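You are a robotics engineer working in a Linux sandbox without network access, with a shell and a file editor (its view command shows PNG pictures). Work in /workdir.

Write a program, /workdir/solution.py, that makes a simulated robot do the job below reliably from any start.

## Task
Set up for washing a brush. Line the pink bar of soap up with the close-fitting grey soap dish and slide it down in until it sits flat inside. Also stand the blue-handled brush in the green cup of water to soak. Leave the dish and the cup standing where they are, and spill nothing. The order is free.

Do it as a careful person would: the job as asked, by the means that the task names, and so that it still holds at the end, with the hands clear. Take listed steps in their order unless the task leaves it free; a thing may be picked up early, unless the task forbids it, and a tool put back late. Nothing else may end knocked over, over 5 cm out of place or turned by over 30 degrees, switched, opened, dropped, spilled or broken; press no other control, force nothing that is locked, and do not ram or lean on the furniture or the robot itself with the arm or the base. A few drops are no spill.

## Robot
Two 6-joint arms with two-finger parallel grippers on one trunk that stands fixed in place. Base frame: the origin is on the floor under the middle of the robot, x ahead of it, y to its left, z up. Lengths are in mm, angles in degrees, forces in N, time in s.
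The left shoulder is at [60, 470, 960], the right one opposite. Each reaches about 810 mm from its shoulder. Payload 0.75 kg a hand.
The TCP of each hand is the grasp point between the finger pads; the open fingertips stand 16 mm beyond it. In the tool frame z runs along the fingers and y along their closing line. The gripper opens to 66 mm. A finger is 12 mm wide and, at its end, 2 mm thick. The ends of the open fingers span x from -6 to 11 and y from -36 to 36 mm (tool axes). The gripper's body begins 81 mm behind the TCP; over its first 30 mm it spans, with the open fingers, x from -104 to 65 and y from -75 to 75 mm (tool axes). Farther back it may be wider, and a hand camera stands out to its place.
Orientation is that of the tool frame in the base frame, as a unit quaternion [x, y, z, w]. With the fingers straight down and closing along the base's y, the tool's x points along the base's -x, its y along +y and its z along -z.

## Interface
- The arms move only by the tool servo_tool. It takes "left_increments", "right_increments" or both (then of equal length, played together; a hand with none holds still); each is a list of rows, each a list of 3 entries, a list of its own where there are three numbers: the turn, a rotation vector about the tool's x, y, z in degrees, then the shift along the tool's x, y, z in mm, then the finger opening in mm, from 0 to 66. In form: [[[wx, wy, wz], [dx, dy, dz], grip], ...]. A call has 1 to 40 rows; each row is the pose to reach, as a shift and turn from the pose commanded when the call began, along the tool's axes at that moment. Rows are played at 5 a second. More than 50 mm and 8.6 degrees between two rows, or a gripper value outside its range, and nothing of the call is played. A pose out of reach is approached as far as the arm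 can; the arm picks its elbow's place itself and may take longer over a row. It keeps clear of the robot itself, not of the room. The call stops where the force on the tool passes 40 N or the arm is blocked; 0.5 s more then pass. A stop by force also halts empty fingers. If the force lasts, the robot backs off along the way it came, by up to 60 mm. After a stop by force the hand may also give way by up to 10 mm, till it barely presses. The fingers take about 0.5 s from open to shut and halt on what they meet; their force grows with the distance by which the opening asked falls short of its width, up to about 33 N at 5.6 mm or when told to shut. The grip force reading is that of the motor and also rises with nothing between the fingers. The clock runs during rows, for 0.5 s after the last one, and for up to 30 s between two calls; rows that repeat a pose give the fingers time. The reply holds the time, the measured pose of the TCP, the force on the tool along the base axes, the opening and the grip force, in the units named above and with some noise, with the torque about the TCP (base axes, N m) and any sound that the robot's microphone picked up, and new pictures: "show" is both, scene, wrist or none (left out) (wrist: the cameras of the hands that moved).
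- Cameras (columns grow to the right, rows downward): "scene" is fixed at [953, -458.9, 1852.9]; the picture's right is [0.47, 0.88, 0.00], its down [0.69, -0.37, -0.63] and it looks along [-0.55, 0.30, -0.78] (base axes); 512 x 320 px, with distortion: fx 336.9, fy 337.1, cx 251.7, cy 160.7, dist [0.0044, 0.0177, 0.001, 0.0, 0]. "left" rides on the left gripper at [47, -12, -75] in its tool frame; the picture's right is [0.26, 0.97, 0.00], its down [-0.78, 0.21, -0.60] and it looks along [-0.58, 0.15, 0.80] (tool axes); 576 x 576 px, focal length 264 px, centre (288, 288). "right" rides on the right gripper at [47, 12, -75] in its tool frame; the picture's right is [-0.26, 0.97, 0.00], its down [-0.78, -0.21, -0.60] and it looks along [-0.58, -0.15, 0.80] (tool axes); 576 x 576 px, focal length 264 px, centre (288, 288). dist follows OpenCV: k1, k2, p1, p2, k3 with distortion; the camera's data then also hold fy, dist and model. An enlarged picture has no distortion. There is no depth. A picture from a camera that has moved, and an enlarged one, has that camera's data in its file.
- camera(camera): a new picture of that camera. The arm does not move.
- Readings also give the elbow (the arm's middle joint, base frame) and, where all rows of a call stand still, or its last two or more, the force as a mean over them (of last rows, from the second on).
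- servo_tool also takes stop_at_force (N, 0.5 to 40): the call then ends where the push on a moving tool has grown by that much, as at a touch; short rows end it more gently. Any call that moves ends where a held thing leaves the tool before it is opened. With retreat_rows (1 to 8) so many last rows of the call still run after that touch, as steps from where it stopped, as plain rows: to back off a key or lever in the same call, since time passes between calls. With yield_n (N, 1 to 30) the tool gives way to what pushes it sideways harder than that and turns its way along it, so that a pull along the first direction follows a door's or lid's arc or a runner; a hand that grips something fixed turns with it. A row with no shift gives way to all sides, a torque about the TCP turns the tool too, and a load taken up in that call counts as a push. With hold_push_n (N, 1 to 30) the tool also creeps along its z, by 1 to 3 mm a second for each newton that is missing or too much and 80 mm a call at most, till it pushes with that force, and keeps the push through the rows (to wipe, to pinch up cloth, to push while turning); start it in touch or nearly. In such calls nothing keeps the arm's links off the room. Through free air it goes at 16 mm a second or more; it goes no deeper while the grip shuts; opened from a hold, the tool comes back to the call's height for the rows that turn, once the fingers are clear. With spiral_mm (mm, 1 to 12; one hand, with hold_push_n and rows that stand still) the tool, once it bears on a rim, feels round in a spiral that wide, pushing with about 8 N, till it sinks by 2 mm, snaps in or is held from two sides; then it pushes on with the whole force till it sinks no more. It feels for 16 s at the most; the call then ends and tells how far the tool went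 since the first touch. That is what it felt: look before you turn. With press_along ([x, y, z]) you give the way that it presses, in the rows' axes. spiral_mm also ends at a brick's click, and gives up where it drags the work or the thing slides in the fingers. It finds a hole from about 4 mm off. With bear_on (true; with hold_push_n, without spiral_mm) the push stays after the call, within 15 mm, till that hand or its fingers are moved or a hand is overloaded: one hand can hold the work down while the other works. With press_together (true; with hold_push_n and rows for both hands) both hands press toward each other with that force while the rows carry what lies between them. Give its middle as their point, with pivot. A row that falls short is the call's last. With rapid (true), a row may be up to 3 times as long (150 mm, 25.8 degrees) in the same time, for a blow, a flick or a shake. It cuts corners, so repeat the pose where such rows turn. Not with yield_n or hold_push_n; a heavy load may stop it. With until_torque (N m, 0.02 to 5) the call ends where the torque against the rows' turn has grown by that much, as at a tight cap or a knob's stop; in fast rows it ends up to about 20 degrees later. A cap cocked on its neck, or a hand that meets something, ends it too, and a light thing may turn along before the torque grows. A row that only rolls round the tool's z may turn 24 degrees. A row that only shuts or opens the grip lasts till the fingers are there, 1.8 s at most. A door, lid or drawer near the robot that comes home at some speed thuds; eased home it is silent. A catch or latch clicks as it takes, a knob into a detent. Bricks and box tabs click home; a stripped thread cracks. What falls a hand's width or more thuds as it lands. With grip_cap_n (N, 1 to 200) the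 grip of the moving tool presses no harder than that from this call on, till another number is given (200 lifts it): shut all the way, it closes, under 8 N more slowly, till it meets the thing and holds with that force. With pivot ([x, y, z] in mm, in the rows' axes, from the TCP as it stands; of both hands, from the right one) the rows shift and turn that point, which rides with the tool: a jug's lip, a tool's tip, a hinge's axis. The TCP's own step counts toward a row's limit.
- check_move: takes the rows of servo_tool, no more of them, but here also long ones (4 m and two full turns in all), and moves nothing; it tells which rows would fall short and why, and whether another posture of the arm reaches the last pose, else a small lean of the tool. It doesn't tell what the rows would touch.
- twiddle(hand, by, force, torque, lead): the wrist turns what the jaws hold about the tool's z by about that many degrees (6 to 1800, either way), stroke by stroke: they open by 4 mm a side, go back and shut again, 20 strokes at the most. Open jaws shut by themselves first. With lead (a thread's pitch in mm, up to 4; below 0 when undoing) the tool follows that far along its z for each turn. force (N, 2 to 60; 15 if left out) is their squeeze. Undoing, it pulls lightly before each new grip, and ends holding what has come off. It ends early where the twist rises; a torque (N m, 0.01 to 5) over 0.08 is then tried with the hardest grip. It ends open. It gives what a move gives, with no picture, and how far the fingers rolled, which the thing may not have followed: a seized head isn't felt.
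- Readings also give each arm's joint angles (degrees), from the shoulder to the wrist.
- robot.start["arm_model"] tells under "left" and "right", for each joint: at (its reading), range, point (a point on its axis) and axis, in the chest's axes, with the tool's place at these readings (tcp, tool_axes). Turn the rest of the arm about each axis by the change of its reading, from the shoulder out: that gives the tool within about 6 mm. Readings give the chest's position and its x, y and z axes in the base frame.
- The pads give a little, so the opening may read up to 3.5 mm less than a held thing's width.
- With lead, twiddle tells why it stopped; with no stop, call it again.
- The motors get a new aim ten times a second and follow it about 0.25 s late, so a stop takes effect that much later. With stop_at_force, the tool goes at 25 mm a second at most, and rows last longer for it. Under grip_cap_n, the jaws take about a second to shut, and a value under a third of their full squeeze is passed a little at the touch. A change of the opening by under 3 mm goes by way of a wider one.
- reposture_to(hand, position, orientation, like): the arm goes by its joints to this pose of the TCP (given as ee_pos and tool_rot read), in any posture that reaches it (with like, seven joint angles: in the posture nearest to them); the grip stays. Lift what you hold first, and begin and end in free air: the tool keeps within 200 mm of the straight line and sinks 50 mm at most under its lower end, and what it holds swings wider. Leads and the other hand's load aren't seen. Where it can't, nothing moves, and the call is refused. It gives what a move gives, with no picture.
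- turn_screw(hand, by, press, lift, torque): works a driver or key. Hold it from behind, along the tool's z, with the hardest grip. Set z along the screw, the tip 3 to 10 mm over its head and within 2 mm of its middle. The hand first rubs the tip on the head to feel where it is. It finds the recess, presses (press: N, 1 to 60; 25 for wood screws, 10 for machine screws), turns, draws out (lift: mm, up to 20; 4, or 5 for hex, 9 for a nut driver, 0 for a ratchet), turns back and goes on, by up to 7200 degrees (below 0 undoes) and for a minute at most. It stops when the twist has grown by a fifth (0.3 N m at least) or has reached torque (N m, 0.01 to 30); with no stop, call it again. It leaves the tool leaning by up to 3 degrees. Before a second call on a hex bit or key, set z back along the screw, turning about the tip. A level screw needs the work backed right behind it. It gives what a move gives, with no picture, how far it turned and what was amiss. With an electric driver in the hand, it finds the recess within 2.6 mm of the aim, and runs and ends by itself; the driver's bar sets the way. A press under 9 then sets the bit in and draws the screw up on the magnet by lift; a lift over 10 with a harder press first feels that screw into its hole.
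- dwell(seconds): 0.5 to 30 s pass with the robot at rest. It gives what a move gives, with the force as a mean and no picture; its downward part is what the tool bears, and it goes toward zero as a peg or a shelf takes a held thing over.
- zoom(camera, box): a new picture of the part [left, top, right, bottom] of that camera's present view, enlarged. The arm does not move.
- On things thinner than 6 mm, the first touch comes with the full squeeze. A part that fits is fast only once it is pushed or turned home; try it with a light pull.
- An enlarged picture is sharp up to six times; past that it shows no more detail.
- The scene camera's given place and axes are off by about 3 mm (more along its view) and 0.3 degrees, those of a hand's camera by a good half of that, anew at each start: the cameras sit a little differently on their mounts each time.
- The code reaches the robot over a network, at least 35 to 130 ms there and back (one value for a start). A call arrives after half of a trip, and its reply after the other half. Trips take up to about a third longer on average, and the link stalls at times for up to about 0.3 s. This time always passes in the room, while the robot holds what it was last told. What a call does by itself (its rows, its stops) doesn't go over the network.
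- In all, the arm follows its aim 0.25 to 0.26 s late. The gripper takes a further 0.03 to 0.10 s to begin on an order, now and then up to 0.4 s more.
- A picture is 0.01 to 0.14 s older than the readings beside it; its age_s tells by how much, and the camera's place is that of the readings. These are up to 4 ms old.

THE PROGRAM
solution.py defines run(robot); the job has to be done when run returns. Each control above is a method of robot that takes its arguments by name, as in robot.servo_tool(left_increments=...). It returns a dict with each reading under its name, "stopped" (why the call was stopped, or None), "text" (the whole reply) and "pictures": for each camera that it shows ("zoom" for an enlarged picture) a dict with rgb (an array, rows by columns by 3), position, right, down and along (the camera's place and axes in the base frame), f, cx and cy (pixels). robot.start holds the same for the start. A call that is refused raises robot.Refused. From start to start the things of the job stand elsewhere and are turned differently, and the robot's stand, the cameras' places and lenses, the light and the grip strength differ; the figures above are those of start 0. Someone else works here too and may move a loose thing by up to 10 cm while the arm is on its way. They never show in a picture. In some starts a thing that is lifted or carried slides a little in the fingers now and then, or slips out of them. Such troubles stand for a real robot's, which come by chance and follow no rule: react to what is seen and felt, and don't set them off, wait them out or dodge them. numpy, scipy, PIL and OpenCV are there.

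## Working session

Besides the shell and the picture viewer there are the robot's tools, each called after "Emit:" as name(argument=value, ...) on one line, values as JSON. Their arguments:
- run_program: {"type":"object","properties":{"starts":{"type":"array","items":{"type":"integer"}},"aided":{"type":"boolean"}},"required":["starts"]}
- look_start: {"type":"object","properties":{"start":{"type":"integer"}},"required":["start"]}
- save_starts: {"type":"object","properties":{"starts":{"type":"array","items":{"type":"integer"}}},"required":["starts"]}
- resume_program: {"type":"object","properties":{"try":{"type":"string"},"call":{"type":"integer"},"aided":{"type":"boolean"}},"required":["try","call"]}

Start 0 reads:
clock: 0.0
left_ee_pos: [272.3, 99.0, 1145.6]
left_tool_rot: [0.001, 1.0, 0.005, -0.004]
left_wrist_force: [-0.4, -0.3, 0.2]
left_torque: [0.03, -0.02, 0.03]
left_finger_gap: 66.0
left_finger_force: 0.0
left_joint angles: [60.2, 19.4, 0.0, 46.5, 0.1, 114.8, 60.0]
left_elbow: [138.1, 335.1, 1223.0]
right_ee_pos: [248.5, -662.2, 1139.3]
right_tool_rot: [0.0, 1.0, 0.01, -0.01]
right_wrist_force: [0.4, -0.4, -0.1]
right_torque: [0.04, 0.01, 0.04]
right_finger_gap: 66.0
right_finger_force: 0.1
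right_joint angles: [-45.5, -14.3, 0.0, 90.1, -0.1, 105.8, -45.5]
right_elbow: [48.8, -458.1, 1265.0]
chest position: [0.2, 0.2, 959.9]
chest axes: [[1.0, 0.0, 0.0], [0.0, 1.0, 0.0], [0.0, 0.0, 1.0]]
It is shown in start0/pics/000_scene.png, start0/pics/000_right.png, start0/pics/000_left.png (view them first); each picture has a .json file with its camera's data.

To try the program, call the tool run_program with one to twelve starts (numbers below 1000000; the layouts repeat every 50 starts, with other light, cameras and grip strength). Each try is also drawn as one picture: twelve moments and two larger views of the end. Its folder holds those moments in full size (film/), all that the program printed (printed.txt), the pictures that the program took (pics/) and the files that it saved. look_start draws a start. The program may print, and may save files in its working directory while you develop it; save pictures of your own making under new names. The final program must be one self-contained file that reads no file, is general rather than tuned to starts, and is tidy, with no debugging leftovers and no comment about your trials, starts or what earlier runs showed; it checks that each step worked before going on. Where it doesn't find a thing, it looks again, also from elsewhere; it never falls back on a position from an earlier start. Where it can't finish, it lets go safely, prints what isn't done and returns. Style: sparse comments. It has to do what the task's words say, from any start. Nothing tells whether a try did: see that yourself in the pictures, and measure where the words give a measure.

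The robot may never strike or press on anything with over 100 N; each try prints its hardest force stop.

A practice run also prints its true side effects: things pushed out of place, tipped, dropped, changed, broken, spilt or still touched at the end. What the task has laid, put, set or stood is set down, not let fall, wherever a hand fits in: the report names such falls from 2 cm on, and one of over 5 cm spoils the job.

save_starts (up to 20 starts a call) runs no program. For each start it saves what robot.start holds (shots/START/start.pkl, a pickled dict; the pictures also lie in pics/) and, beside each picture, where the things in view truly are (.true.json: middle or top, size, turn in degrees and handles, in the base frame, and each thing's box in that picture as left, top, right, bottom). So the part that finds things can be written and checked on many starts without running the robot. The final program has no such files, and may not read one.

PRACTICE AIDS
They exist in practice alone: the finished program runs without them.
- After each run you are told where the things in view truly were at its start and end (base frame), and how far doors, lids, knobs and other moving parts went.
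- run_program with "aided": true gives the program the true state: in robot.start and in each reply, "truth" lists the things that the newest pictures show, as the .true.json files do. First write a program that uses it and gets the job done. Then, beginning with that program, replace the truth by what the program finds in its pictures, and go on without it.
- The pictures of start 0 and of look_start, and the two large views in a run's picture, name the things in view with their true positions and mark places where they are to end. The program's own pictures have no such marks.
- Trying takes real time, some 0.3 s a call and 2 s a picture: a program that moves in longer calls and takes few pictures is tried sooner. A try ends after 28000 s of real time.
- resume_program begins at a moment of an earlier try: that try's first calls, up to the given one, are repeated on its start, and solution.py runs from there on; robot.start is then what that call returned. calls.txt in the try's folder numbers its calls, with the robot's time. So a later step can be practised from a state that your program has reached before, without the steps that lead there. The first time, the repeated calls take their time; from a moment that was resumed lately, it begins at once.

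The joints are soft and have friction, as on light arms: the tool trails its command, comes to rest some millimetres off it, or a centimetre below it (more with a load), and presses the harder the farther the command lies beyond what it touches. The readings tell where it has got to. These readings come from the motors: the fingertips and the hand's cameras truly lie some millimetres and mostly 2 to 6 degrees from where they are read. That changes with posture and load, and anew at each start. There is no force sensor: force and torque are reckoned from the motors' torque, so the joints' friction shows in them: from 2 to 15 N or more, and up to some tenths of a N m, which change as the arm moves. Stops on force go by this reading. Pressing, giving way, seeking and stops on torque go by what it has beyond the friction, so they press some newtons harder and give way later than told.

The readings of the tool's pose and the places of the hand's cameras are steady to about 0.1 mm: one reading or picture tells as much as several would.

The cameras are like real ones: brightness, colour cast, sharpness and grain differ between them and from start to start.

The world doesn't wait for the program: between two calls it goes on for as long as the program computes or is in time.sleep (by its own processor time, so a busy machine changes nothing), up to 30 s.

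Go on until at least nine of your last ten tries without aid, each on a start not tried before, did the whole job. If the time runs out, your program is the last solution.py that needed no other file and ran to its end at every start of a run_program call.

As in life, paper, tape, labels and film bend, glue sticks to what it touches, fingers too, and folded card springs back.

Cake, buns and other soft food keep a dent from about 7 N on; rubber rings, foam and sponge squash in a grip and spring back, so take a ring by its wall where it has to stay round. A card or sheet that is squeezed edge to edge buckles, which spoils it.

```bash
cd /workdir && ls -laR . | head -50 && cat start0/pics/*.json && nproc && python3 -c "import cv2, scipy, numpy; print(cv2.__version__, scipy.__version__, numpy.__version__)"
```

```text
.:
total 16
drwxr-xr-x  4 agent agent 4096 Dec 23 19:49 .
drwxr-xr-x 22 root  root  4096 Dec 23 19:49 ..
drwxr-xr-x  2 agent agent 4096 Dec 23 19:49 pics
drwxr-xr-x  3 agent agent 4096 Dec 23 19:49 start0

./pics:
total 8
drwxr-xr-x 2 agent agent 4096 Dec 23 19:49 .
drwxr-xr-x 4 agent agent 4096 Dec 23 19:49 ..

./start0:
total 12
drwxr-xr-x 3 agent agent 4096 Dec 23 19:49 .
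drwxr-xr-x 4 agent agent 4096 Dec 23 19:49 ..
drwxr-xr-x 2 agent agent 4096 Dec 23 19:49 pics

./start0/pics:
total 1104
drwxr-xr-x 2 agent agent   4096 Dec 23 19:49 .
drwxr-xr-x 3 agent agent   4096 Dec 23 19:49 ..
-rw-r--r-- 1 agent agent    194 Jan  1  1970 000_left.json
-rw-r--r-- 1 agent agent 447400 Jan  1  1970 000_left.png
-rw-r--r-- 1 agent agent    197 Jan  1  1970 000_right.json
-rw-r--r-- 1 agent agent 454286 Jan  1  1970 000_right.png
-rw-r--r-- 1 agent agent    268 Jan  1  1970 000_scene.json
-rw-r--r-- 1 agent agent 202500 Jan  1  1970 000_scene.png
{"position": [225.3, 86.1, 1221.7], "right": [-0.2534, 0.9673, 0.0109], "down": [0.7808, 0.1979, 0.5926], "along": [0.571, 0.1587, -0.8055], "f": 263.8, "cx": 288.0, "cy": 288.0, "age_s": 0.024}{"position": [203.1, -652.3, 1216.4], "right": [0.2577, 0.9661, 0.013], "down": [0.7873, -0.2177, 0.5768], "along": [0.5601, -0.1384, -0.8168], "f": 263.8, "cx": 288.0, "cy": 288.0, "age_s": 0.018}{"position": [953.0, -458.9, 1852.9], "right": [0.4728, 0.8812, 0.0], "down": [0.6852, -0.3677, -0.6287], "along": [-0.554, 0.2973, -0.7776], "f": 336.9, "cx": 251.7, "cy": 160.7, "fy": 337.1, "dist": [0.0044, 0.0177, 0.001, 0.0, 0], "model": "radial", "age_s": 0.098}2
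4.12.0 1.16.1 2.3.5
```

View /workdir/start0/pics/000_scene.png

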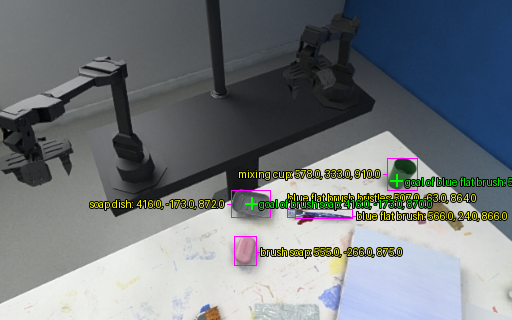

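View /workdir/start0/pics/000_right.png

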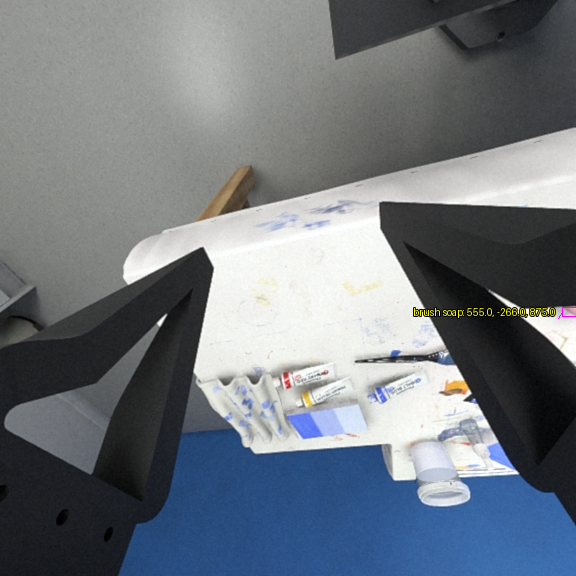

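View /workdir/start0/pics/000_left.png

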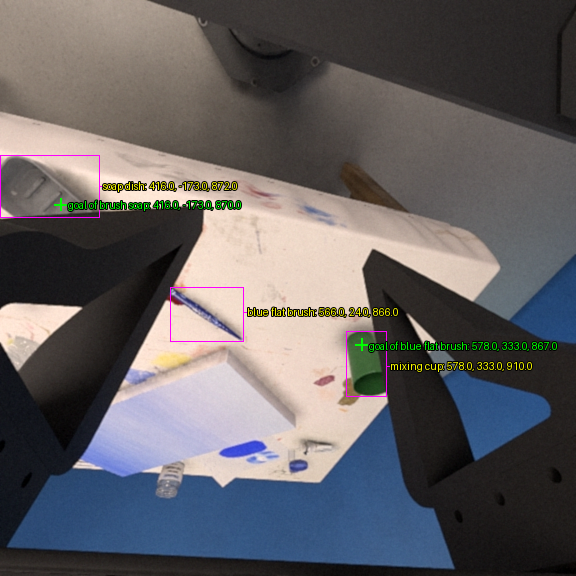

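Emit:
save_starts(starts=[0,1,2,3,4,5,6,7,8,9,10,11,12,13,14,15,16,17,18,19])

```text
shots/0: start.pkl, pics/000_scene.true.json, pics/000_right.true.json, pics/000_left.true.json
shots/1: start.pkl, pics/000_scene.true.json, pics/000_right.true.json, pics/000_left.true.json
shots/2: start.pkl, pics/000_scene.true.json, pics/000_right.true.json, pics/000_left.true.json
shots/3: start.pkl, pics/000_scene.true.json, pics/000_right.true.json, pics/000_left.true.json
shots/4: start.pkl, pics/000_scene.true.json, pics/000_right.true.json, pics/000_left.true.json
shots/5: start.pkl, pics/000_scene.true.json, pics/000_right.true.json, pics/000_left.true.json
shots/6: start.pkl, pics/000_scene.true.json, pics/000_right.true.json, pics/000_left.true.json
shots/7: start.pkl, pics/000_scene.true.json, pics/000_right.true.json, pics/000_left.true.json
shots/8: start.pkl, pics/000_scene.true.json, pics/000_right.true.json, pics/000_left.true.json
shots/9: start.pkl, pics/000_scene.true.json, pics/000_right.true.json, pics/000_left.true.json
shots/10: start.pkl, pics/000_scene.true.json, pics/000_right.true.json, pics/000_left.true.json
shots/11: start.pkl, pics/000_scene.true.json, pics/000_right.true.json, pics/000_left.true.json
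shots/12: start.pkl, pics/000_scene.true.json, pics/000_right.true.json, pics/000_left.true.json
shots/13: start.pkl, pics/000_scene.true.json, pics/000_right.true.json, pics/000_left.true.json
shots/14: start.pkl, pics/000_scene.true.json, pics/000_right.true.json, pics/000_left.true.json
shots/15: start.pkl, pics/000_scene.true.json, pics/000_right.true.json, pics/000_left.true.json
shots/16: start.pkl, pics/000_scene.true.json, pics/000_right.true.json, pics/000_left.true.json
shots/17: start.pkl, pics/000_scene.true.json, pics/000_right.true.json, pics/000_left.true.json
shots/18: start.pkl, pics/000_scene.true.json, pics/000_right.true.json, pics/000_left.true.json
shots/19: start.pkl, pics/000_scene.true.json, pics/000_right.true.json, pics/000_left.true.json
```

```bash
cd /workdir && ls -R shots/0 && cat shots/0/pics/000_scene.true.json && echo && cat shots/0/pics/000_left.true.json && python3 -c "
import pickle, pprint
s=pickle.load(open('shots/0/start.pkl','rb'))
for k,v in s.items():
    if k=='pictures':
        for c,p in v.items(): print(c,{a:(b if a!='rgb' else b.shape) for a,b in p.items()})
    else: print(k, ':', v)
"
```

```text
shots/0:
pics
start.pkl

shots/0/pics:
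000_left.json
000_left.png
000_left.true.json
000_right.json
000_right.png
000_right.true.json
000_scene.json
000_scene.png
000_scene.true.json
{"time_s": 0.0, "things": [{"name": "brush soap", "centre": [555.0, -266.0, 875.0], "size": [87.0, 57.0, 30.0], "yaw": -43.0, "tilt": 0, "foot_top_z": [860.0, 890.0], "box": [234, 236, 256, 265]}, {"name": "soap dish", "top": [416.0, -173.0, 870.0], "size": [91.0, 56.0], "yaw": 48.0}, {"name": "blue flat brush", "centre": [566.0, 24.0, 866.0], "size": [188.0, 26.0, 12.0], "yaw": -124.0, "tilt": 1, "foot_top_z": [858.0, 874.0], "box": [295, 209, 352, 218]}, {"name": "mixing cup", "centre": [578.0, 333.0, 910.0], "size": [74.0, 72.0, 100.0], "yaw": -23.0, "tilt": 0, "foot_top_z": [860.0, 960.0], "box": [387, 158, 417, 190]}, {"name": "blue flat brush bristles", "centre": [507.0, -63.0, 864.0], "moves": "turns", "axis": [0.83, -0.56, 0.0], "pivot": [512.0, -54.0, 864.0], "now": 0.4, "shut_open": [0.0, 55.0], "box": [287, 209, 295, 217]}, {"name": "soap dish", "centre": [416.0, -173.0, 872.0], "size": [125.0, 90.0, 24.0], "yaw": 48.0, "tilt": 0, "foot_top_z": [860.0, 884.0], "box": [231, 190, 270, 217]}]}
{"time_s": 0.0, "things": [{"name": "brush soap", "centre": [555.0, -266.0, 875.0], "size": [87.0, 57.0, 30.0], "yaw": -43.0, "tilt": 0, "foot_top_z": [860.0, 890.0]}, {"name": "soap dish", "top": [416.0, -173.0, 870.0], "size": [91.0, 56.0], "yaw": 48.0}, {"name": "blue flat brush", "centre": [566.0, 24.0, 866.0], "size": [188.0, 26.0, 12.0], "yaw": -124.0, "tilt": 1, "foot_top_z": [858.0, 874.0], "box": [170, 287, 243, 341]}, {"name": "mixing cup", "centre": [578.0, 333.0, 910.0], "size": [74.0, 72.0, 100.0], "yaw": -23.0, "tilt": 0, "foot_top_z": [860.0, 960.0], "box": [346, 331, 386, 396]}, {"name": "blue flat brush bristles", "centre":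 [507.0, -63.0, 864.0], "moves": "turns", "axis": [0.83, -0.56, 0.0], "pivot": [512.0, -54.0, 864.0], "now": 0.4, "shut_open": [0.0, 55.0]}, {"name": "soap dish", "centre": [416.0, -173.0, 872.0], "size": [125.0, 90.0, 24.0], "yaw": 48.0, "tilt": 0, "foot_top_z": [860.0, 884.0], "box": [0, 155, 99, 217]}]}stopped : None
text : clock: 0.0
left_ee_pos: [272.3, 99.0, 1145.6]
left_tool_rot: [0.001, 1.0, 0.005, -0.004]
left_wrist_force: [-0.4, -0.3, 0.2]
left_torque: [0.03, -0.02, 0.03]
left_finger_gap: 66.0
left_finger_force: 0.0
left_joint angles: [60.2, 19.4, 0.0, 46.5, 0.1, 114.8, 60.0]
left_elbow: [138.1, 335.1, 1223.0]
right_ee_pos: [248.5, -662.2, 1139.3]
right_tool_rot: [0.0, 1.0, 0.01, -0.01]
right_wrist_force: [0.4, -0.4, -0.1]
right_torque: [0.04, 0.01, 0.04]
right_finger_gap: 66.0
right_finger_force: 0.1
right_joint angles: [-45.5, -14.3, 0.0, 90.1, -0.1, 105.8, -45.5]
right_elbow: [48.8, -458.1, 1265.0]
chest position: [0.2, 0.2, 959.9]
chest axes: [[1.0, 0.0, 0.0], [0.0, 1.0, 0.0], [0.0, 0.0, 1.0]]
clock : 0.0
left_ee_pos : [272.3, 99.0, 1145.6]
left_tool_rot : [0.001, 1.0, 0.005, -0.004]
left_wrist_force : [-0.4, -0.3, 0.2]
left_torque : [0.03, -0.02, 0.03]
left_finger_gap : 66.0
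left_finger_force : 0.0
left_joint angles : [60.2, 19.4, 0.0, 46.5, 0.1, 114.8, 60.0]
left_elbow : [138.1, 335.1, 1223.0]
right_ee_pos : [248.5, -662.2, 1139.3]
right_tool_rot : [0.0, 1.0, 0.01, -0.01]
right_wrist_force : [0.4, -0.4, -0.1]
right_torque : [0.04, 0.01, 0.04]
right_finger_gap : 66.0
right_finger_force : 0.1
right_joint angles : [-45.5, -14.3, 0.0, 90.1, -0.1, 105.8, -45.5]
right_elbow : [48.8, -458.1, 1265.0]
chest position : [0.2, 0.2, 959.9]
chest axes : [[1.0, 0.0, 0.0], [0.0, 1.0, 0.0], [0.0, 0.0, 1.0]]
scene {'position': array([ 953. , -458.9, 1852.9]), 'right': array([0.4728, 0.8812, 0.    ]), 'down': array([ 0.6852, -0.3677, -0.6287]), 'along': array([-0.554 ,  0.2973, -0.7776]), 'f': 336.9, 'cx': 251.7, 'cy': 160.7, 'fy': 337.1, 'dist': array([0.0044, 0.0177, 0.001 , 0.    , 0.    ]), 'model': 'radial', 'age_s': 0.098, 'rgb': (320, 512, 3)}
right {'position': array([ 203.1, -652.3, 1216.4]), 'right': array([0.2577, 0.9661, 0.013 ]), 'down': array([ 0.7873, -0.2177,  0.5768]), 'along': array([ 0.5601, -0.1384, -0.8168]), 'f': 263.8, 'cx': 288.0, 'cy': 288.0, 'age_s': 0.018, 'rgb': (576, 576, 3)}
left {'position': array([ 225.3,   86.1, 1221.7]), 'right': array([-0.2534,  0.9673,  0.0109]), 'down': array([0.7808, 0.1979, 0.5926]), 'along': array([ 0.571 ,  0.1587, -0.8055]), 'f': 263.8, 'cx': 288.0, 'cy': 288.0, 'age_s': 0.024, 'rgb': (576, 576, 3)}
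arm_model : {'left': {'at': [60.16, 19.44, 0.0, 46.5, 0.11, 114.76, 60.03], 'range': [[-175.0, 175.0], [-104.0, 70.0], [0.0, 0.0], [2.0, 178.0], [-175.0, 175.0], [-105.0, 126.0], [-175.0, 175.0]], 'point': [[60.0, 470.0, -48.0], [60.0, 470.0, 0.0], [60.0, 470.0, 0.0], [137.6, 334.7, 263.1], [228.5, 176.3, 344.6], [273.9, 97.1, 385.4], [273.1, 98.1, 280.7]], 'axis': [[0.0, 0.0, -1.0], [0.8674, 0.4976, 0.0], [0.0, 0.0, 0.0], [0.8674, 0.4976, 0.0], [-0.4543, 0.792, -0.4077], [0.8678, 0.4969, -0.0018], [0.0076, -0.0097, 0.9999]], 'slides': [False, False, False, False, False, False, False], 'tcp': [272.5, 99.0, 185.7], 'tool_axes': [[-1.0, 0.0023, 0.0068], [0.0024, 1.0, 0.0097], [-0.0068, 0.0097, -0.9999]]}, 'right': {'at': [-45.49, -14.26, 0.0, 90.07, -0.05, 105.78, -45.49], 'range': [[-175.0, 175.0], [-104.0, 70.0], [0.0, 0.0], [2.0, 178.0], [-175.0, 175.0], [-105.0, 126.0], [-175.0, 175.0]], 'point': [[60.0, -470.0, -48.1], [60.0, -470.0, 0.0], [60.0, -470.0, 0.0], [48.7, -458.5, 305.4], [184.6, -596.7, 354.4], [252.6, -665.9, 378.9], [250.5, -663.9, 274.2]], 'axis': [[0.0, 0.0, 1.0], [0.7131, 0.701, 0.0], [0.0, 0.0, 0.0], [0.7131, 0.701, 0.0], [0.6797, -0.6914, 0.245], [0.7133, 0.7009, -0.0009], [-0.0201, 0.0192, -0.9996]], 'slides': [False, False, False, False, False, False, False], 'tcp': [248.6, -662.0, 179.3], 'tool_axes': [[-0.9998, 0.0008, 0.0193], [0.0011, 0.9998, 0.0192], [-0.0193, 0.0192, -0.9996]]}}
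```

Emit:
save_starts(starts=[20,21,22,23,24,25,26,27,28,29,30,31,32,33,34,35,36,37,38,39])

```text
shots/20: start.pkl, pics/000_scene.true.json, pics/000_right.true.json, pics/000_left.true.json
shots/21: start.pkl, pics/000_scene.true.json, pics/000_right.true.json, pics/000_left.true.json
shots/22: start.pkl, pics/000_scene.true.json, pics/000_right.true.json, pics/000_left.true.json
shots/23: start.pkl, pics/000_scene.true.json, pics/000_right.true.json, pics/000_left.true.json
shots/24: start.pkl, pics/000_scene.true.json, pics/000_right.true.json, pics/000_left.true.json
shots/25: start.pkl, pics/000_scene.true.json, pics/000_right.true.json, pics/000_left.true.json
shots/26: start.pkl, pics/000_scene.true.json, pics/000_right.true.json, pics/000_left.true.json
shots/27: start.pkl, pics/000_scene.true.json, pics/000_right.true.json, pics/000_left.true.json
shots/28: start.pkl, pics/000_scene.true.json, pics/000_right.true.json, pics/000_left.true.json
shots/29: start.pkl, pics/000_scene.true.json, pics/000_right.true.json, pics/000_left.true.json
shots/30: start.pkl, pics/000_scene.true.json, pics/000_right.true.json, pics/000_left.true.json
shots/31: start.pkl, pics/000_scene.true.json, pics/000_right.true.json, pics/000_left.true.json
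shots/32: start.pkl, pics/000_scene.true.json, pics/000_right.true.json, pics/000_left.true.json
shots/33: start.pkl, pics/000_scene.true.json, pics/000_right.true.json, pics/000_left.true.json
shots/34: start.pkl, pics/000_scene.true.json, pics/000_right.true.json, pics/000_left.true.json
shots/35: start.pkl, pics/000_scene.true.json, pics/000_right.true.json, pics/000_left.true.json
shots/36: start.pkl, pics/000_scene.true.json, pics/000_right.true.json, pics/000_left.true.json
shots/37: start.pkl, pics/000_scene.true.json, pics/000_right.true.json, pics/000_left.true.json
shots/38: start.pkl, pics/000_scene.true.json, pics/000_right.true.json, pics/000_left.true.json
shots/39: start.pkl, pics/000_scene.true.json, pics/000_right.true.json, pics/000_left.true.json
```

```bash
cd /workdir && cat > tab.py <<'E'
import json,pickle,glob,os,numpy as np
for i in sorted(int(os.path.basename(d)) for d in glob.glob('shots/*')):
    t=json.load(open(f'shots/{i}/pics/000_scene.true.json'))['things']
    s=pickle.load(open(f'shots/{i}/start.pkl','rb'))
    out=f'{i:3d} '
    for x in t:
        if 'centre' in x and 'size' in x:
            out+=f"| {x['name'][-5:]} {[int(v) for v in x['centre']]} {[int(v) for v in x['size']]} y{x['yaw']:.0f} "
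        elif 'top' in x: out+=f"| top {x['top'][2]} {x['size']} "
    print(out)
    print('       ',s['left_ee_pos'],s['right_ee_pos'],s['pictures']['scene']['position'],s['pictures']['scene']['f'], s['chest position'])
E
python3 tab.py
python3 -c "
import cv2,numpy as np
ims=[cv2.imread(f'shots/{i}/pics/000_scene.png') for i in range(12)]
cv2.imwrite('m0.png',np.vstack([np.hstack(ims[r*3:r*3+3]) for r in range(4)]))
"
```

```text
  0 |  soap [555, -266, 875] [87, 57, 30] y-43 | top 870.0 [91.0, 56.0] | brush [566, 24, 866] [188, 26, 12] y-124 | g cup [578, 333, 910] [74, 72, 100] y-23 |  dish [416, -173, 872] [125, 90, 24] y48 
        [272.3, 99.0, 1145.6] [248.5, -662.2, 1139.3] [ 953.  -458.9 1852.9] 336.9 [0.2, 0.2, 959.9]
  1 |  soap [563, -288, 875] [87, 57, 30] y-6 | top 870.0 [91.0, 56.0] | brush [400, -2, 866] [188, 26, 12] y-70 | g cup [472, 303, 910] [74, 72, 100] y-165 |  dish [538, -132, 872] [125, 90, 24] y-61 
        [278.9, 80.6, 1145.7] [244.0, -666.1, 1139.3] [ 811.9 -538.  1881.4] 326.5 [-0.1, 0.0, 960.1]
  2 |  soap [457, -263, 875] [87, 57, 30] y29 | top 870.0 [91.0, 56.0] | brush [487, 33, 866] [188, 26, 12] y-168 | g cup [520, 174, 910] [74, 72, 100] y-138 |  dish [529, -86, 872] [125, 90, 24] y-139 
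        [274.6, 95.7, 1146.5] [307.3, -175.7, 1147.4] [ 825.6  424.  1560.2] 431.9 [-0.1, 0.1, 960.0]
  3 |  soap [437, -225, 875] [87, 57, 30] y-174 | top 870.0 [91.0, 56.0] | brush [432, 129, 866] [188, 26, 12] y22 | g cup [438, 237, 910] [74, 72, 100] y-14 |  dish [522, -4, 872] [125, 90, 24] y-97 
        [300.2, 188.4, 1146.8] [282.7, -66.4, 1146.0] [ 810.3 -515.  1486.7] 328.6 [-0.0, 0.2, 960.1]
  4 |  soap [510, -252, 875] [87, 57, 30] y71 | top 870.0 [91.0, 56.0] | brush [554, 194, 866] [188, 26, 12] y179 | g cup [575, 309, 910] [74, 72, 100] y-141 |  dish [553, -12, 872] [125, 90, 24] y179 
        [311.0, 171.6, 1146.0] [278.1, -82.8, 1145.4] [1053.3  739.7 1827.3] 431.9 [-0.0, 0.2, 959.9]
  5 |  soap [422, -210, 875] [87, 57, 30] y1 | top 870.0 [91.0, 56.0] | brush [432, 232, 866] [188, 26, 12] y-126 | g cup [557, 167, 910] [74, 72, 100] y-104 |  dish [456, -32, 872] [125, 90, 24] y-124 
        [255.2, 138.2, 1171.8] [266.4, -115.8, 1146.4] [ 817.1 -424.8 1564.8] 370.3 [-0.0, 0.2, 960.0]
  6 |  soap [402, -241, 875] [87, 57, 30] y137 | top 870.0 [91.0, 56.0] | brush [391, 263, 866] [188, 26, 12] y-105 | g cup [516, 301, 910] [74, 72, 100] y5 |  dish [542, -8, 872] [125, 90, 24] y-161 
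        [296.5, 195.2, 1146.8] [282.8, -67.5, 1145.5] [1064.4  115.6 1530.4] 416.7 [-0.2, -0.0, 960.0]
  7 |  soap [510, -222, 875] [87, 57, 30] y87 | top 870.0 [91.0, 56.0] | brush [388, 292, 866] [188, 26, 12] y-76 | g cup [531, 249, 910] [74, 72, 100] y53 |  dish [461, -47, 872] [125, 90, 24] y148 | brush [620, -448, 866] [196, 50, 12] y83 
        [310.5, 170.8, 1146.6] [300.6, -470.4, 1158.2] [ 836.  -693.  1528.4] 380.0 [-0.1, 0.0, 959.9]
  8 |  soap [424, -196, 875] [87, 57, 30] y-45 | top 870.0 [91.0, 56.0] | brush [443, 162, 866] [188, 26, 12] y161 | g cup [488, 265, 910] [74, 72, 100] y-96 |  dish [544, 27, 872] [125, 90, 24] y-107 
        [309.9, 172.1, 1146.6] [278.2, -83.5, 1145.7] [ 614.2 -555.7 1567.7] 306.5 [-0.1, 0.1, 959.8]
  9 |  soap [457, -349, 875] [87, 57, 30] y163 | top 870.0 [91.0, 56.0] | brush [468, -13, 866] [188, 26, 12] y163 | g cup [507, 128, 910] [74, 72, 100] y-130 |  dish [428, -146, 872] [125, 90, 24] y-169 
        [300.4, 469.6, 1157.7] [277.6, -220.8, 1147.0] [ 925.4  527.6 1662.3] 431.9 [-0.0, 0.2, 959.9]
 10 |  soap [394, -358, 875] [87, 57, 30] y84 | top 870.0 [91.0, 56.0] | brush [364, 51, 866] [188, 26, 12] y-71 | g cup [522, 223, 910] [74, 72, 100] y-81 |  dish [437, -177, 872] [125, 90, 24] y137 
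        [300.4, 470.5, 1158.0] [258.1, -131.8, 1146.7] [1115.2 -149.5 1570.1] 431.9 [0.1, 0.4, 959.9]
 11 |  soap [590, -365, 875] [87, 57, 30] y-58 | top 870.0 [91.0, 56.0] | brush [473, 17, 866] [188, 26, 12] y78 | g cup [605, 164, 910] [74, 72, 100] y-74 |  dish [612, 2, 872] [125, 90, 24] y-53 
        [274.9, 93.6, 1145.9] [243.5, -667.1, 1138.9] [ 879.1  361.9 1659.2] 337.0 [0.1, -0.1, 960.0]
 12 |  soap [458, -185, 875] [87, 57, 30] y-164 | top 870.0 [91.0, 56.0] | brush [501, 59, 866] [188, 26, 12] y147 | g cup [542, 326, 910] [74, 72, 100] y-148 |  dish [500, -70, 872] [125, 90, 24] y0 
        [266.1, 115.5, 1146.3] [271.9, -102.5, 1146.0] [1069.5 -277.9 1971.5] 431.9 [-0.2, 0.0, 960.0]
 13 |  soap [502, -192, 875] [87, 57, 30] y-74 | top 870.0 [91.0, 56.0] | brush [343, 200, 866] [188, 26, 12] y-101 | g cup [439, 368, 910] [74, 72, 100] y-159 |  dish [538, -3, 872] [125, 90, 24] y81 | brush [620, -498, 866] [196, 50, 12] y83 
        [310.5, 171.6, 1146.7] [300.9, -470.3, 1158.2] [ 790.5 -328.4 1808. ] 380.8 [0.1, -0.0, 960.1]
 14 |  soap [427, -245, 875] [87, 57, 30] y-170 | top 870.0 [91.0, 56.0] | brush [232, -13, 866] [188, 26, 12] y92 | g cup [389, 153, 910] [74, 72, 100] y-3 |  dish [414, -33, 872] [125, 90, 24] y61 
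        [273.4, 98.0, 1145.7] [255.2, -137.9, 1146.9] [ 844.  -373.  1546.3] 340.2 [-0.1, 0.1, 959.9]
 15 |  soap [522, -328, 875] [87, 57, 30] y-91 | top 870.0 [91.0, 56.0] | brush [490, 126, 866] [188, 26, 12] y-144 | g cup [478, 394, 910] [74, 72, 100] y148 |  dish [472, -32, 872] [125, 90, 24] y-68 
        [305.9, 179.4, 1146.6] [278.8, -80.1, 1145.9] [1099.3 -304.2 1577.4] 358.9 [-0.2, 0.1, 960.1]
 16 |  soap [524, -331, 875] [87, 57, 30] y87 | top 870.0 [91.0, 56.0] | brush [386, 197, 866] [188, 26, 12] y-95 | g cup [585, 309, 910] [74, 72, 100] y28 |  dish [478, -85, 872] [125, 90, 24] y-103 
        [266.7, 115.7, 1146.4] [273.9, -96.1, 1146.3] [ 996.  -302.2 1665.1] 344.7 [0.1, -0.1, 960.1]
 17 |  soap [462, -353, 875] [87, 57, 30] y111 | top 870.0 [91.0, 56.0] | brush [375, 85, 866] [188, 26, 12] y124 | g cup [544, 318, 910] [74, 72, 100] y16 |  dish [518, -175, 872] [125, 90, 24] y-160 
        [273.6, 98.0, 1146.3] [264.4, -119.7, 1146.2] [ 803.6  604.4 1550. ] 380.1 [-0.0, -0.1, 960.2]
 18 |  soap [426, -217, 875] [87, 57, 30] y-122 | top 870.0 [91.0, 56.0] | brush [470, 115, 866] [188, 26, 12] y137 | g cup [506, 309, 910] [74, 72, 100] y12 |  dish [568, -50, 872] [125, 90, 24] y86 
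        [260.0, 128.8, 1146.8] [270.1, -106.6, 1145.7] [ 915.4  452.4 1558.9] 431.9 [-0.1, 0.0, 959.9]
 19 |  soap [472, -228, 875] [87, 57, 30] y-104 | top 870.0 [91.0, 56.0] | brush [336, 231, 866] [188, 26, 12] y-86 | g cup [483, 249, 910] [74, 72, 100] y-90 |  dish [484, -30, 872] [125, 90, 24] y-148 
        [310.6, 171.6, 1145.9] [274.4, -93.8, 1146.0] [ 925.2  427.2 1522.5] 431.9 [-0.2, 0.0, 960.0]
 20 |  soap [552, -392, 875] [87, 57, 30] y-19 | top 870.0 [91.0, 56.0] | brush [456, 120, 866] [188, 26, 12] y-118 | g cup [589, 363, 910] [74, 72, 100] y60 |  dish [533, -176, 872] [125, 90, 24] y-64 
        [273.3, 97.1, 1145.8] [268.7, -109.3, 1145.7] [ 943.1 -310.2 1809.5] 312.5 [-0.2, 0.1, 959.9]
 21 |  soap [517, -227, 875] [87, 57, 30] y74 | top 870.0 [91.0, 56.0] | brush [471, 178, 866] [188, 26, 12] y-93 | g cup [576, 109, 910] [74, 72, 100] y43 |  dish [537, -46, 872] [125, 90, 24] y150 
        [269.8, 106.4, 1146.1] [263.0, -122.7, 1168.7] [ 796.6 -480.2 1613.9] 359.6 [0.1, 0.1, 960.1]
 22 |  soap [544, -193, 875] [87, 57, 30] y-88 | top 870.0 [91.0, 56.0] | brush [389, -59, 866] [188, 26, 12] y85 | g cup [403, 189, 910] [74, 72, 100] y-118 |  dish [513, -77, 872] [125, 90, 24] y-14 
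        [266.2, 115.8, 1146.8] [308.7, -174.0, 1146.6] [ 677.7 -429.2 1703.1] 294.2 [0.2, 0.1, 959.9]
 23 |  soap [615, -394, 875] [87, 57, 30] y-46 | top 870.0 [91.0, 56.0] | brush [484, 148, 866] [188, 26, 12] y170 | g cup [613, 383, 910] [74, 72, 100] y146 |  dish [504, 21, 872] [125, 90, 24] y-25 
        [268.1, 111.3, 1146.0] [273.1, -98.7, 1145.7] [ 913.7 -502.5 1776.5] 272.4 [-0.1, -0.2, 960.0]
 24 |  soap [451, -408, 875] [87, 57, 30] y172 | top 870.0 [91.0, 56.0] | brush [402, 159, 866] [188, 26, 12] y-84 | g cup [559, 288, 910] [74, 72, 100] y-124 |  dish [526, -49, 872] [125, 90, 24] y52 
        [277.6, 85.0, 1145.6] [273.8, -96.6, 1146.2] [1088.8  290.8 1515.7] 431.9 [-0.0, -0.1, 960.0]
 25 |  soap [304, -307, 875] [87, 57, 30] y-143 | top 870.0 [91.0, 56.0] | brush [265, 227, 866] [188, 26, 12] y-128 | g cup [398, 169, 910] [74, 72, 100] y160 |  dish [355, -84, 872] [125, 90, 24] y145 
        [273.8, 97.8, 1146.1] [255.5, -135.9, 1147.5] [ 848.3 -426.2 1500.9] 371.5 [-0.0, 0.0, 960.1]
 26 |  soap [519, -287, 875] [87, 57, 30] y-142 | top 870.0 [91.0, 56.0] | brush [428, 204, 866] [188, 26, 12] y-77 | g cup [596, 307, 910] [74, 72, 100] y-176 |  dish [445, -74, 872] [125, 90, 24] y-157 
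        [260.0, 129.5, 1146.8] [267.5, -111.7, 1146.7] [ 903.5  567.5 1524.6] 401.2 [0.0, -0.1, 960.1]
 27 |  soap [564, -316, 875] [87, 57, 30] y-112 | top 870.0 [91.0, 56.0] | brush [397, -41, 866] [188, 26, 12] y73 | g cup [512, 319, 910] [74, 72, 100] y81 |  dish [514, 34, 872] [125, 90, 24] y-102 
        [271.3, 104.1, 1146.1] [271.3, -103.8, 1146.4] [ 841.4 -370.1 1783. ] 284.9 [0.0, 0.2, 960.0]
 28 |  soap [416, -265, 875] [87, 57, 30] y120 | top 870.0 [91.0, 56.0] | brush [436, -6, 866] [188, 26, 12] y85 | g cup [508, 190, 910] [74, 72, 100] y65 |  dish [529, -205, 872] [125, 90, 24] y-93 
        [300.0, 469.6, 1157.9] [293.8, -198.3, 1147.3] [ 938.4  812.2 1908.5] 431.9 [-0.1, -0.1, 960.0]
 29 |  soap [416, -266, 875] [87, 57, 30] y72 | top 870.0 [91.0, 56.0] | brush [413, 4, 866] [188, 26, 12] y70 | g cup [501, 389, 910] [74, 72, 100] y-4 |  dish [543, 95, 872] [125, 90, 24] y-50 
        [291.3, 202.2, 1147.1] [279.0, -81.1, 1145.4] [ 906.6  551.6 2066. ] 431.9 [0.2, 0.1, 960.2]
 30 |  soap [534, -445, 875] [87, 57, 30] y-164 | top 870.0 [91.0, 56.0] | brush [504, 37, 866] [188, 26, 12] y-106 | g cup [552, 312, 910] [74, 72, 100] y108 |  dish [496, -157, 872] [125, 90, 24] y-146 
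        [300.8, 470.5, 1158.4] [302.9, -184.4, 1146.8] [1157.6  785.  1866.4] 431.9 [0.1, 0.0, 960.0]
 31 |  soap [525, -219, 875] [87, 57, 30] y-69 | top 870.0 [91.0, 56.0] | brush [439, 68, 866] [188, 26, 12] y158 | g cup [489, 201, 910] [74, 72, 100] y69 |  dish [400, -69, 872] [125, 90, 24] y-44 
        [258.1, 132.9, 1146.8] [267.5, -112.4, 1145.7] [1063.6  120.4 1501.2] 431.9 [0.1, -0.0, 960.1]
 32 |  soap [558, -432, 875] [87, 57, 30] y105 | top 870.0 [91.0, 56.0] | brush [408, 285, 866] [188, 26, 12] y-87 | g cup [565, 310, 910] [74, 72, 100] y-11 |  dish [445, -37, 872] [125, 90, 24] y-12 
        [261.4, 127.1, 1146.6] [273.2, -98.3, 1146.1] [ 912.7 -696.6 1565.1] 293.6 [0.2, -0.1, 959.9]
 33 |  soap [586, -222, 875] [87, 57, 30] y72 | top 870.0 [91.0, 56.0] | brush [438, 176, 866] [188, 26, 12] y-90 | g cup [615, 182, 910] [74, 72, 100] y-112 |  dish [556, -34, 872] [125, 90, 24] y97 
        [305.8, 179.4, 1147.4] [264.0, -645.5, 1140.6] [ 863.3 -791.9 1667.6] 412.4 [0.0, -0.1, 960.0]
 34 |  soap [417, -278, 875] [87, 57, 30] y-117 | top 870.0 [91.0, 56.0] | brush [410, 211, 866] [188, 26, 12] y-84 | g cup [561, 152, 910] [74, 72, 100] y-103 |  dish [424, -102, 872] [125, 90, 24] y-128 
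        [274.8, 94.2, 1146.0] [270.9, -105.1, 1146.0] [ 603.4  421.2 1749.1] 384.1 [-0.1, -0.0, 959.9]
 35 |  soap [579, -139, 875] [87, 57, 30] y-10 | top 870.0 [91.0, 56.0] | brush [437, 204, 866] [188, 26, 12] y121 | g cup [541, 430, 910] [74, 72, 100] y153 |  dish [515, -14, 872] [125, 90, 24] y-33 
        [298.9, 190.8, 1147.3] [300.6, -470.1, 1158.3] [1093.9 -313.  1645.7] 357.5 [0.0, -0.0, 959.9]
 36 |  soap [523, -197, 875] [87, 57, 30] y153 | top 870.0 [91.0, 56.0] | brush [404, 170, 866] [188, 26, 12] y-169 | g cup [511, 294, 910] [74, 72, 100] y56 |  dish [526, 9, 872] [125, 90, 24] y-79 
        [259.2, 131.2, 1168.8] [271.6, -102.1, 1145.9] [ 960.7 -307.1 1577.4] 328.4 [-0.0, 0.1, 959.9]
 37 |  soap [537, -379, 875] [87, 57, 30] y16 | top 870.0 [91.0, 56.0] | brush [461, 113, 866] [188, 26, 12] y44 | g cup [521, 362, 910] [74, 72, 100] y57 |  dish [525, -45, 872] [125, 90, 24] y-19 
        [259.1, 131.5, 1167.4] [261.8, -125.7, 1146.5] [ 963.  -509.5 1642.7] 300.0 [-0.2, 0.0, 960.1]
 38 |  soap [509, -386, 875] [87, 57, 30] y5 | top 870.0 [91.0, 56.0] | brush [380, 194, 866] [188, 26, 12] y-90 | g cup [499, 220, 910] [74, 72, 100] y40 |  dish [408, -14, 872] [125, 90, 24] y-99 
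        [263.6, 121.8, 1146.3] [271.9, -102.1, 1145.9] [ 772.9  574.7 1548.4] 407.3 [-0.0, 0.0, 959.9]
 39 |  soap [580, -384, 875] [87, 57, 30] y-76 | top 870.0 [91.0, 56.0] | brush [474, 75, 866] [188, 26, 12] y167 | g cup [549, 249, 910] [74, 72, 100] y-176 |  dish [529, -56, 872] [125, 90, 24] y95 
        [276.1, 90.6, 1145.1] [260.6, -127.1, 1146.4] [ 751.   345.4 1807.4] 377.3 [0.0, -0.0, 959.9]
```

View /workdir/m0.png

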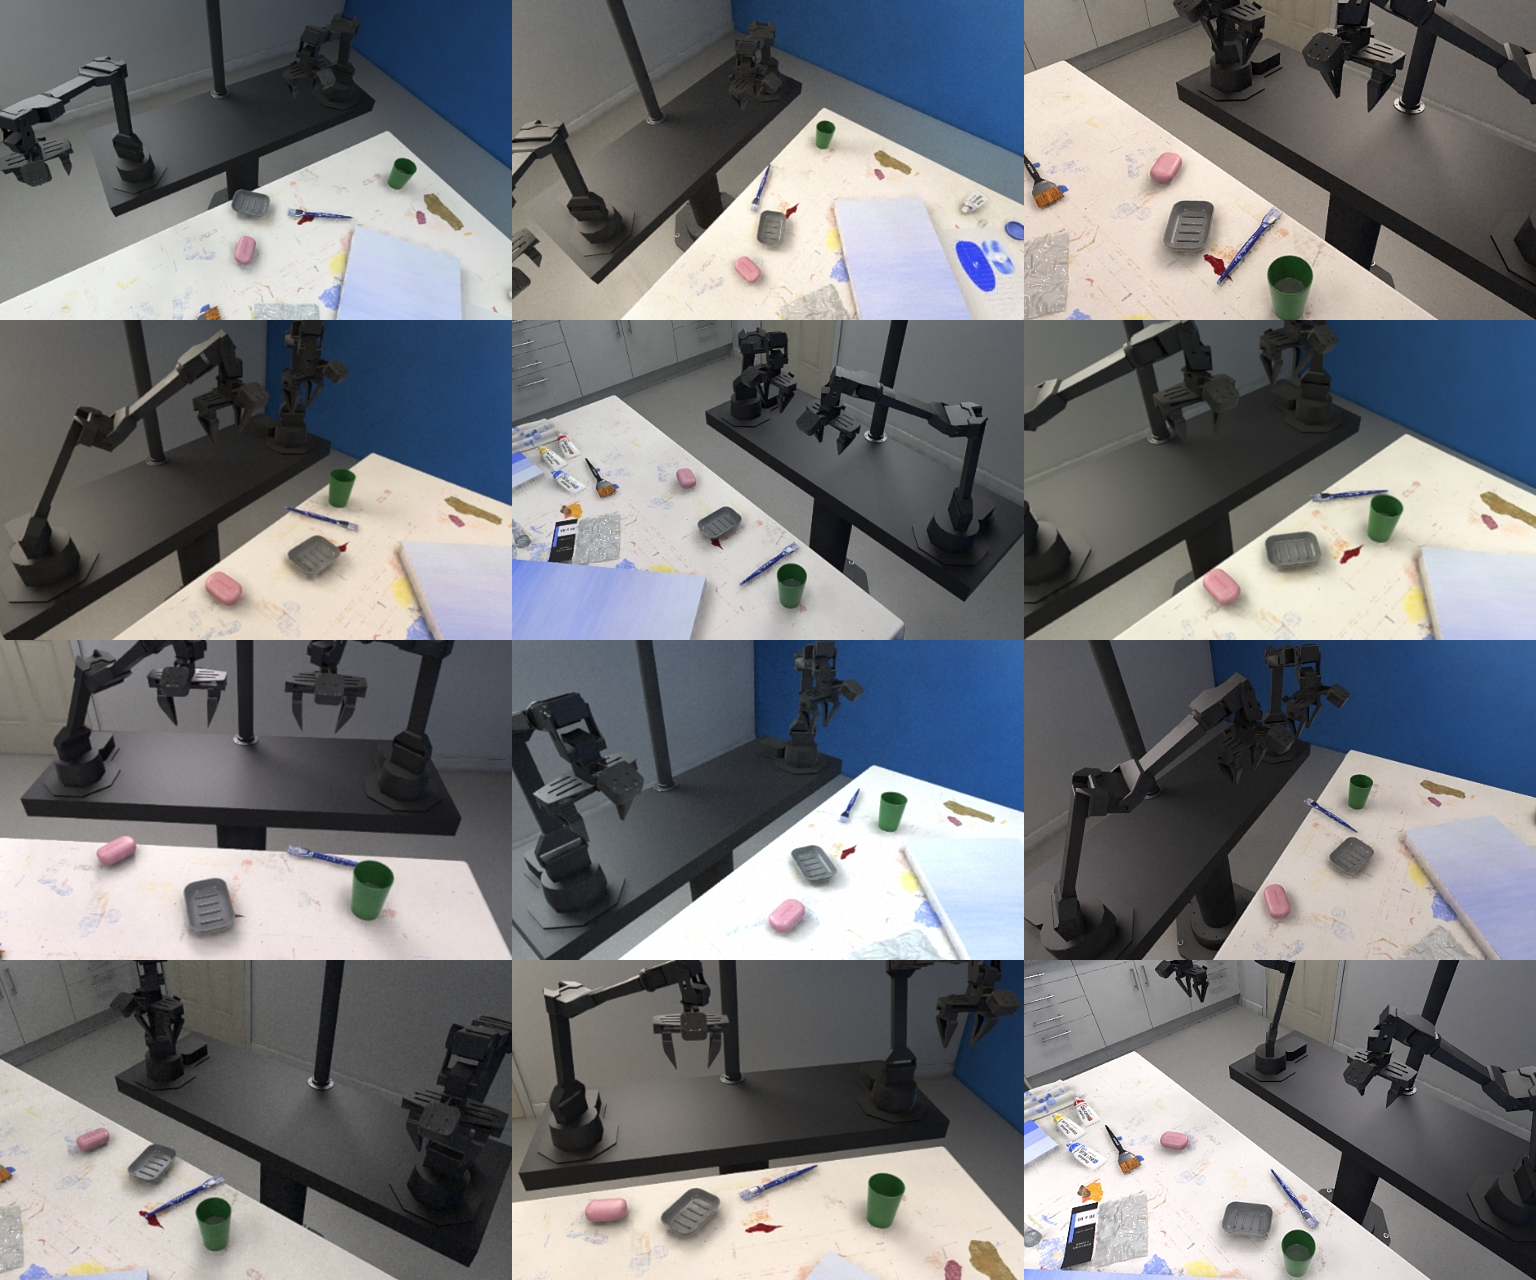

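Emit:
save_starts(starts=[40,41,42,43,44,45,46,47,48,49])

```text
shots/40: start.pkl, pics/000_scene.true.json, pics/000_right.true.json, pics/000_left.true.json
shots/41: start.pkl, pics/000_scene.true.json, pics/000_right.true.json, pics/000_left.true.json
shots/42: start.pkl, pics/000_scene.true.json, pics/000_right.true.json, pics/000_left.true.json
shots/43: start.pkl, pics/000_scene.true.json, pics/000_right.true.json, pics/000_left.true.json
shots/44: start.pkl, pics/000_scene.true.json, pics/000_right.true.json, pics/000_left.true.json
shots/45: start.pkl, pics/000_scene.true.json, pics/000_right.true.json, pics/000_left.true.json
shots/46: start.pkl, pics/000_scene.true.json, pics/000_right.true.json, pics/000_left.true.json
shots/47: start.pkl, pics/000_scene.true.json, pics/000_right.true.json, pics/000_left.true.json
shots/48: start.pkl, pics/000_scene.true.json, pics/000_right.true.json, pics/000_left.true.json
shots/49: start.pkl, pics/000_scene.true.json, pics/000_right.true.json, pics/000_left.true.json
```

```bash
cd /workdir && python3 tab.py | tail -20
python3 -c "
import cv2,numpy as np
for k in (1,2,3):
  ims=[cv2.imread(f'shots/{i}/pics/000_scene.png') for i in range(12*k,12*k+12)]
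  cv2.imwrite(f'm{k}.png',np.vstack([np.hstack(ims[r*3:r*3+3]) for r in range(4)]))
"
```

```text
 40 |  soap [485, -215, 875] [87, 57, 30] y157 | top 870.0 [91.0, 56.0] | brush [536, 305, 866] [188, 26, 12] y-94 | g cup [618, 112, 910] [74, 72, 100] y-58 |  dish [473, -10, 872] [125, 90, 24] y109 
        [304.5, 180.8, 1146.8] [277.8, -84.7, 1145.6] [1111.7  670.3 1867.2] 431.9 [0.1, 0.2, 960.0]
 41 |  soap [550, -207, 875] [87, 57, 30] y-80 | top 870.0 [91.0, 56.0] | brush [353, 148, 866] [188, 26, 12] y-86 | g cup [449, 352, 910] [74, 72, 100] y-27 |  dish [469, -46, 872] [125, 90, 24] y108 | brush [620, -498, 866] [196, 50, 12] y83 
        [307.6, 177.0, 1147.5] [300.8, -470.3, 1158.0] [ 301.3 -601.  1783.7] 340.3 [0.1, -0.1, 960.0]
 42 |  soap [499, -255, 875] [87, 57, 30] y122 | top 870.0 [91.0, 56.0] | brush [392, 109, 866] [188, 26, 12] y-100 | g cup [581, 229, 910] [74, 72, 100] y-153 |  dish [568, -65, 872] [125, 90, 24] y-56 
        [255.9, 137.0, 1146.4] [276.1, -89.7, 1146.2] [ 735.6  594.7 1526.7] 402.9 [0.0, 0.1, 960.0]
 43 |  soap [507, -79, 875] [87, 57, 30] y173 | top 870.0 [91.0, 56.0] | brush [447, 122, 866] [188, 26, 12] y171 | g cup [446, 306, 910] [74, 72, 100] y95 |  dish [382, -97, 872] [125, 90, 24] y-1 | brush [620, -448, 866] [196, 50, 12] y83 
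        [305.8, 179.1, 1147.1] [300.4, -470.1, 1158.1] [ 340.8 -571.  1803.9] 407.7 [-0.0, 0.0, 960.1]
 44 |  soap [326, -262, 875] [87, 57, 30] y-160 | top 870.0 [91.0, 56.0] | brush [309, 273, 866] [188, 26, 12] y-122 | g cup [432, 254, 910] [74, 72, 100] y73 |  dish [429, -71, 872] [125, 90, 24] y94 
        [301.8, 186.0, 1147.1] [279.8, -76.9, 1145.9] [ 613.   431.5 1737.4] 401.7 [-0.1, 0.1, 960.0]
 45 |  soap [491, -320, 875] [87, 57, 30] y71 | top 870.0 [91.0, 56.0] | brush [374, 126, 866] [188, 26, 12] y-90 | g cup [579, 329, 910] [74, 72, 100] y-87 |  dish [479, -181, 872] [125, 90, 24] y-43 
        [264.0, 120.5, 1146.9] [258.1, -132.2, 1146.7] [1114.    35.8 1575.5] 410.9 [0.1, 0.2, 959.9]
 46 |  soap [572, -168, 875] [87, 57, 30] y-127 | top 870.0 [91.0, 56.0] | brush [535, 318, 866] [188, 26, 12] y-142 | g cup [521, 193, 910] [74, 72, 100] y-100 |  dish [435, 48, 872] [125, 90, 24] y-153 
        [301.0, 186.9, 1146.9] [287.3, -614.5, 1137.5] [ 766.9 -675.7 1815.6] 431.9 [-0.0, 0.1, 960.0]
 47 |  soap [548, -390, 875] [87, 57, 30] y-24 | top 870.0 [91.0, 56.0] | brush [410, 238, 866] [188, 26, 12] y-102 | g cup [517, 166, 910] [74, 72, 100] y-25 |  dish [471, -84, 872] [125, 90, 24] y96 
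        [280.2, 78.6, 1146.0] [264.4, -119.3, 1146.4] [ 918.9  362.1 1714.2] 431.9 [-0.1, 0.1, 960.1]
 48 |  soap [626, -204, 875] [87, 57, 30] y-59 | top 870.0 [91.0, 56.0] | brush [586, 94, 866] [188, 26, 12] y102 | g cup [556, 247, 910] [74, 72, 100] y107 |  dish [600, -70, 872] [125, 90, 24] y0 
        [308.8, 174.3, 1167.0] [272.6, -98.1, 1145.9] [ 994.3 -332.9 1633.9] 333.2 [-0.1, 0.0, 960.1]
 49 |  soap [573, -303, 875] [87, 57, 30] y-92 | top 870.0 [91.0, 56.0] | brush [496, 130, 866] [188, 26, 12] y144 | g cup [433, 293, 910] [74, 72, 100] y174 
        [274.7, 94.3, 1146.6] [257.8, -653.0, 1163.3] [1069.7  316.4 1602.8] 431.9 [-0.0, 0.1, 960.1]
```

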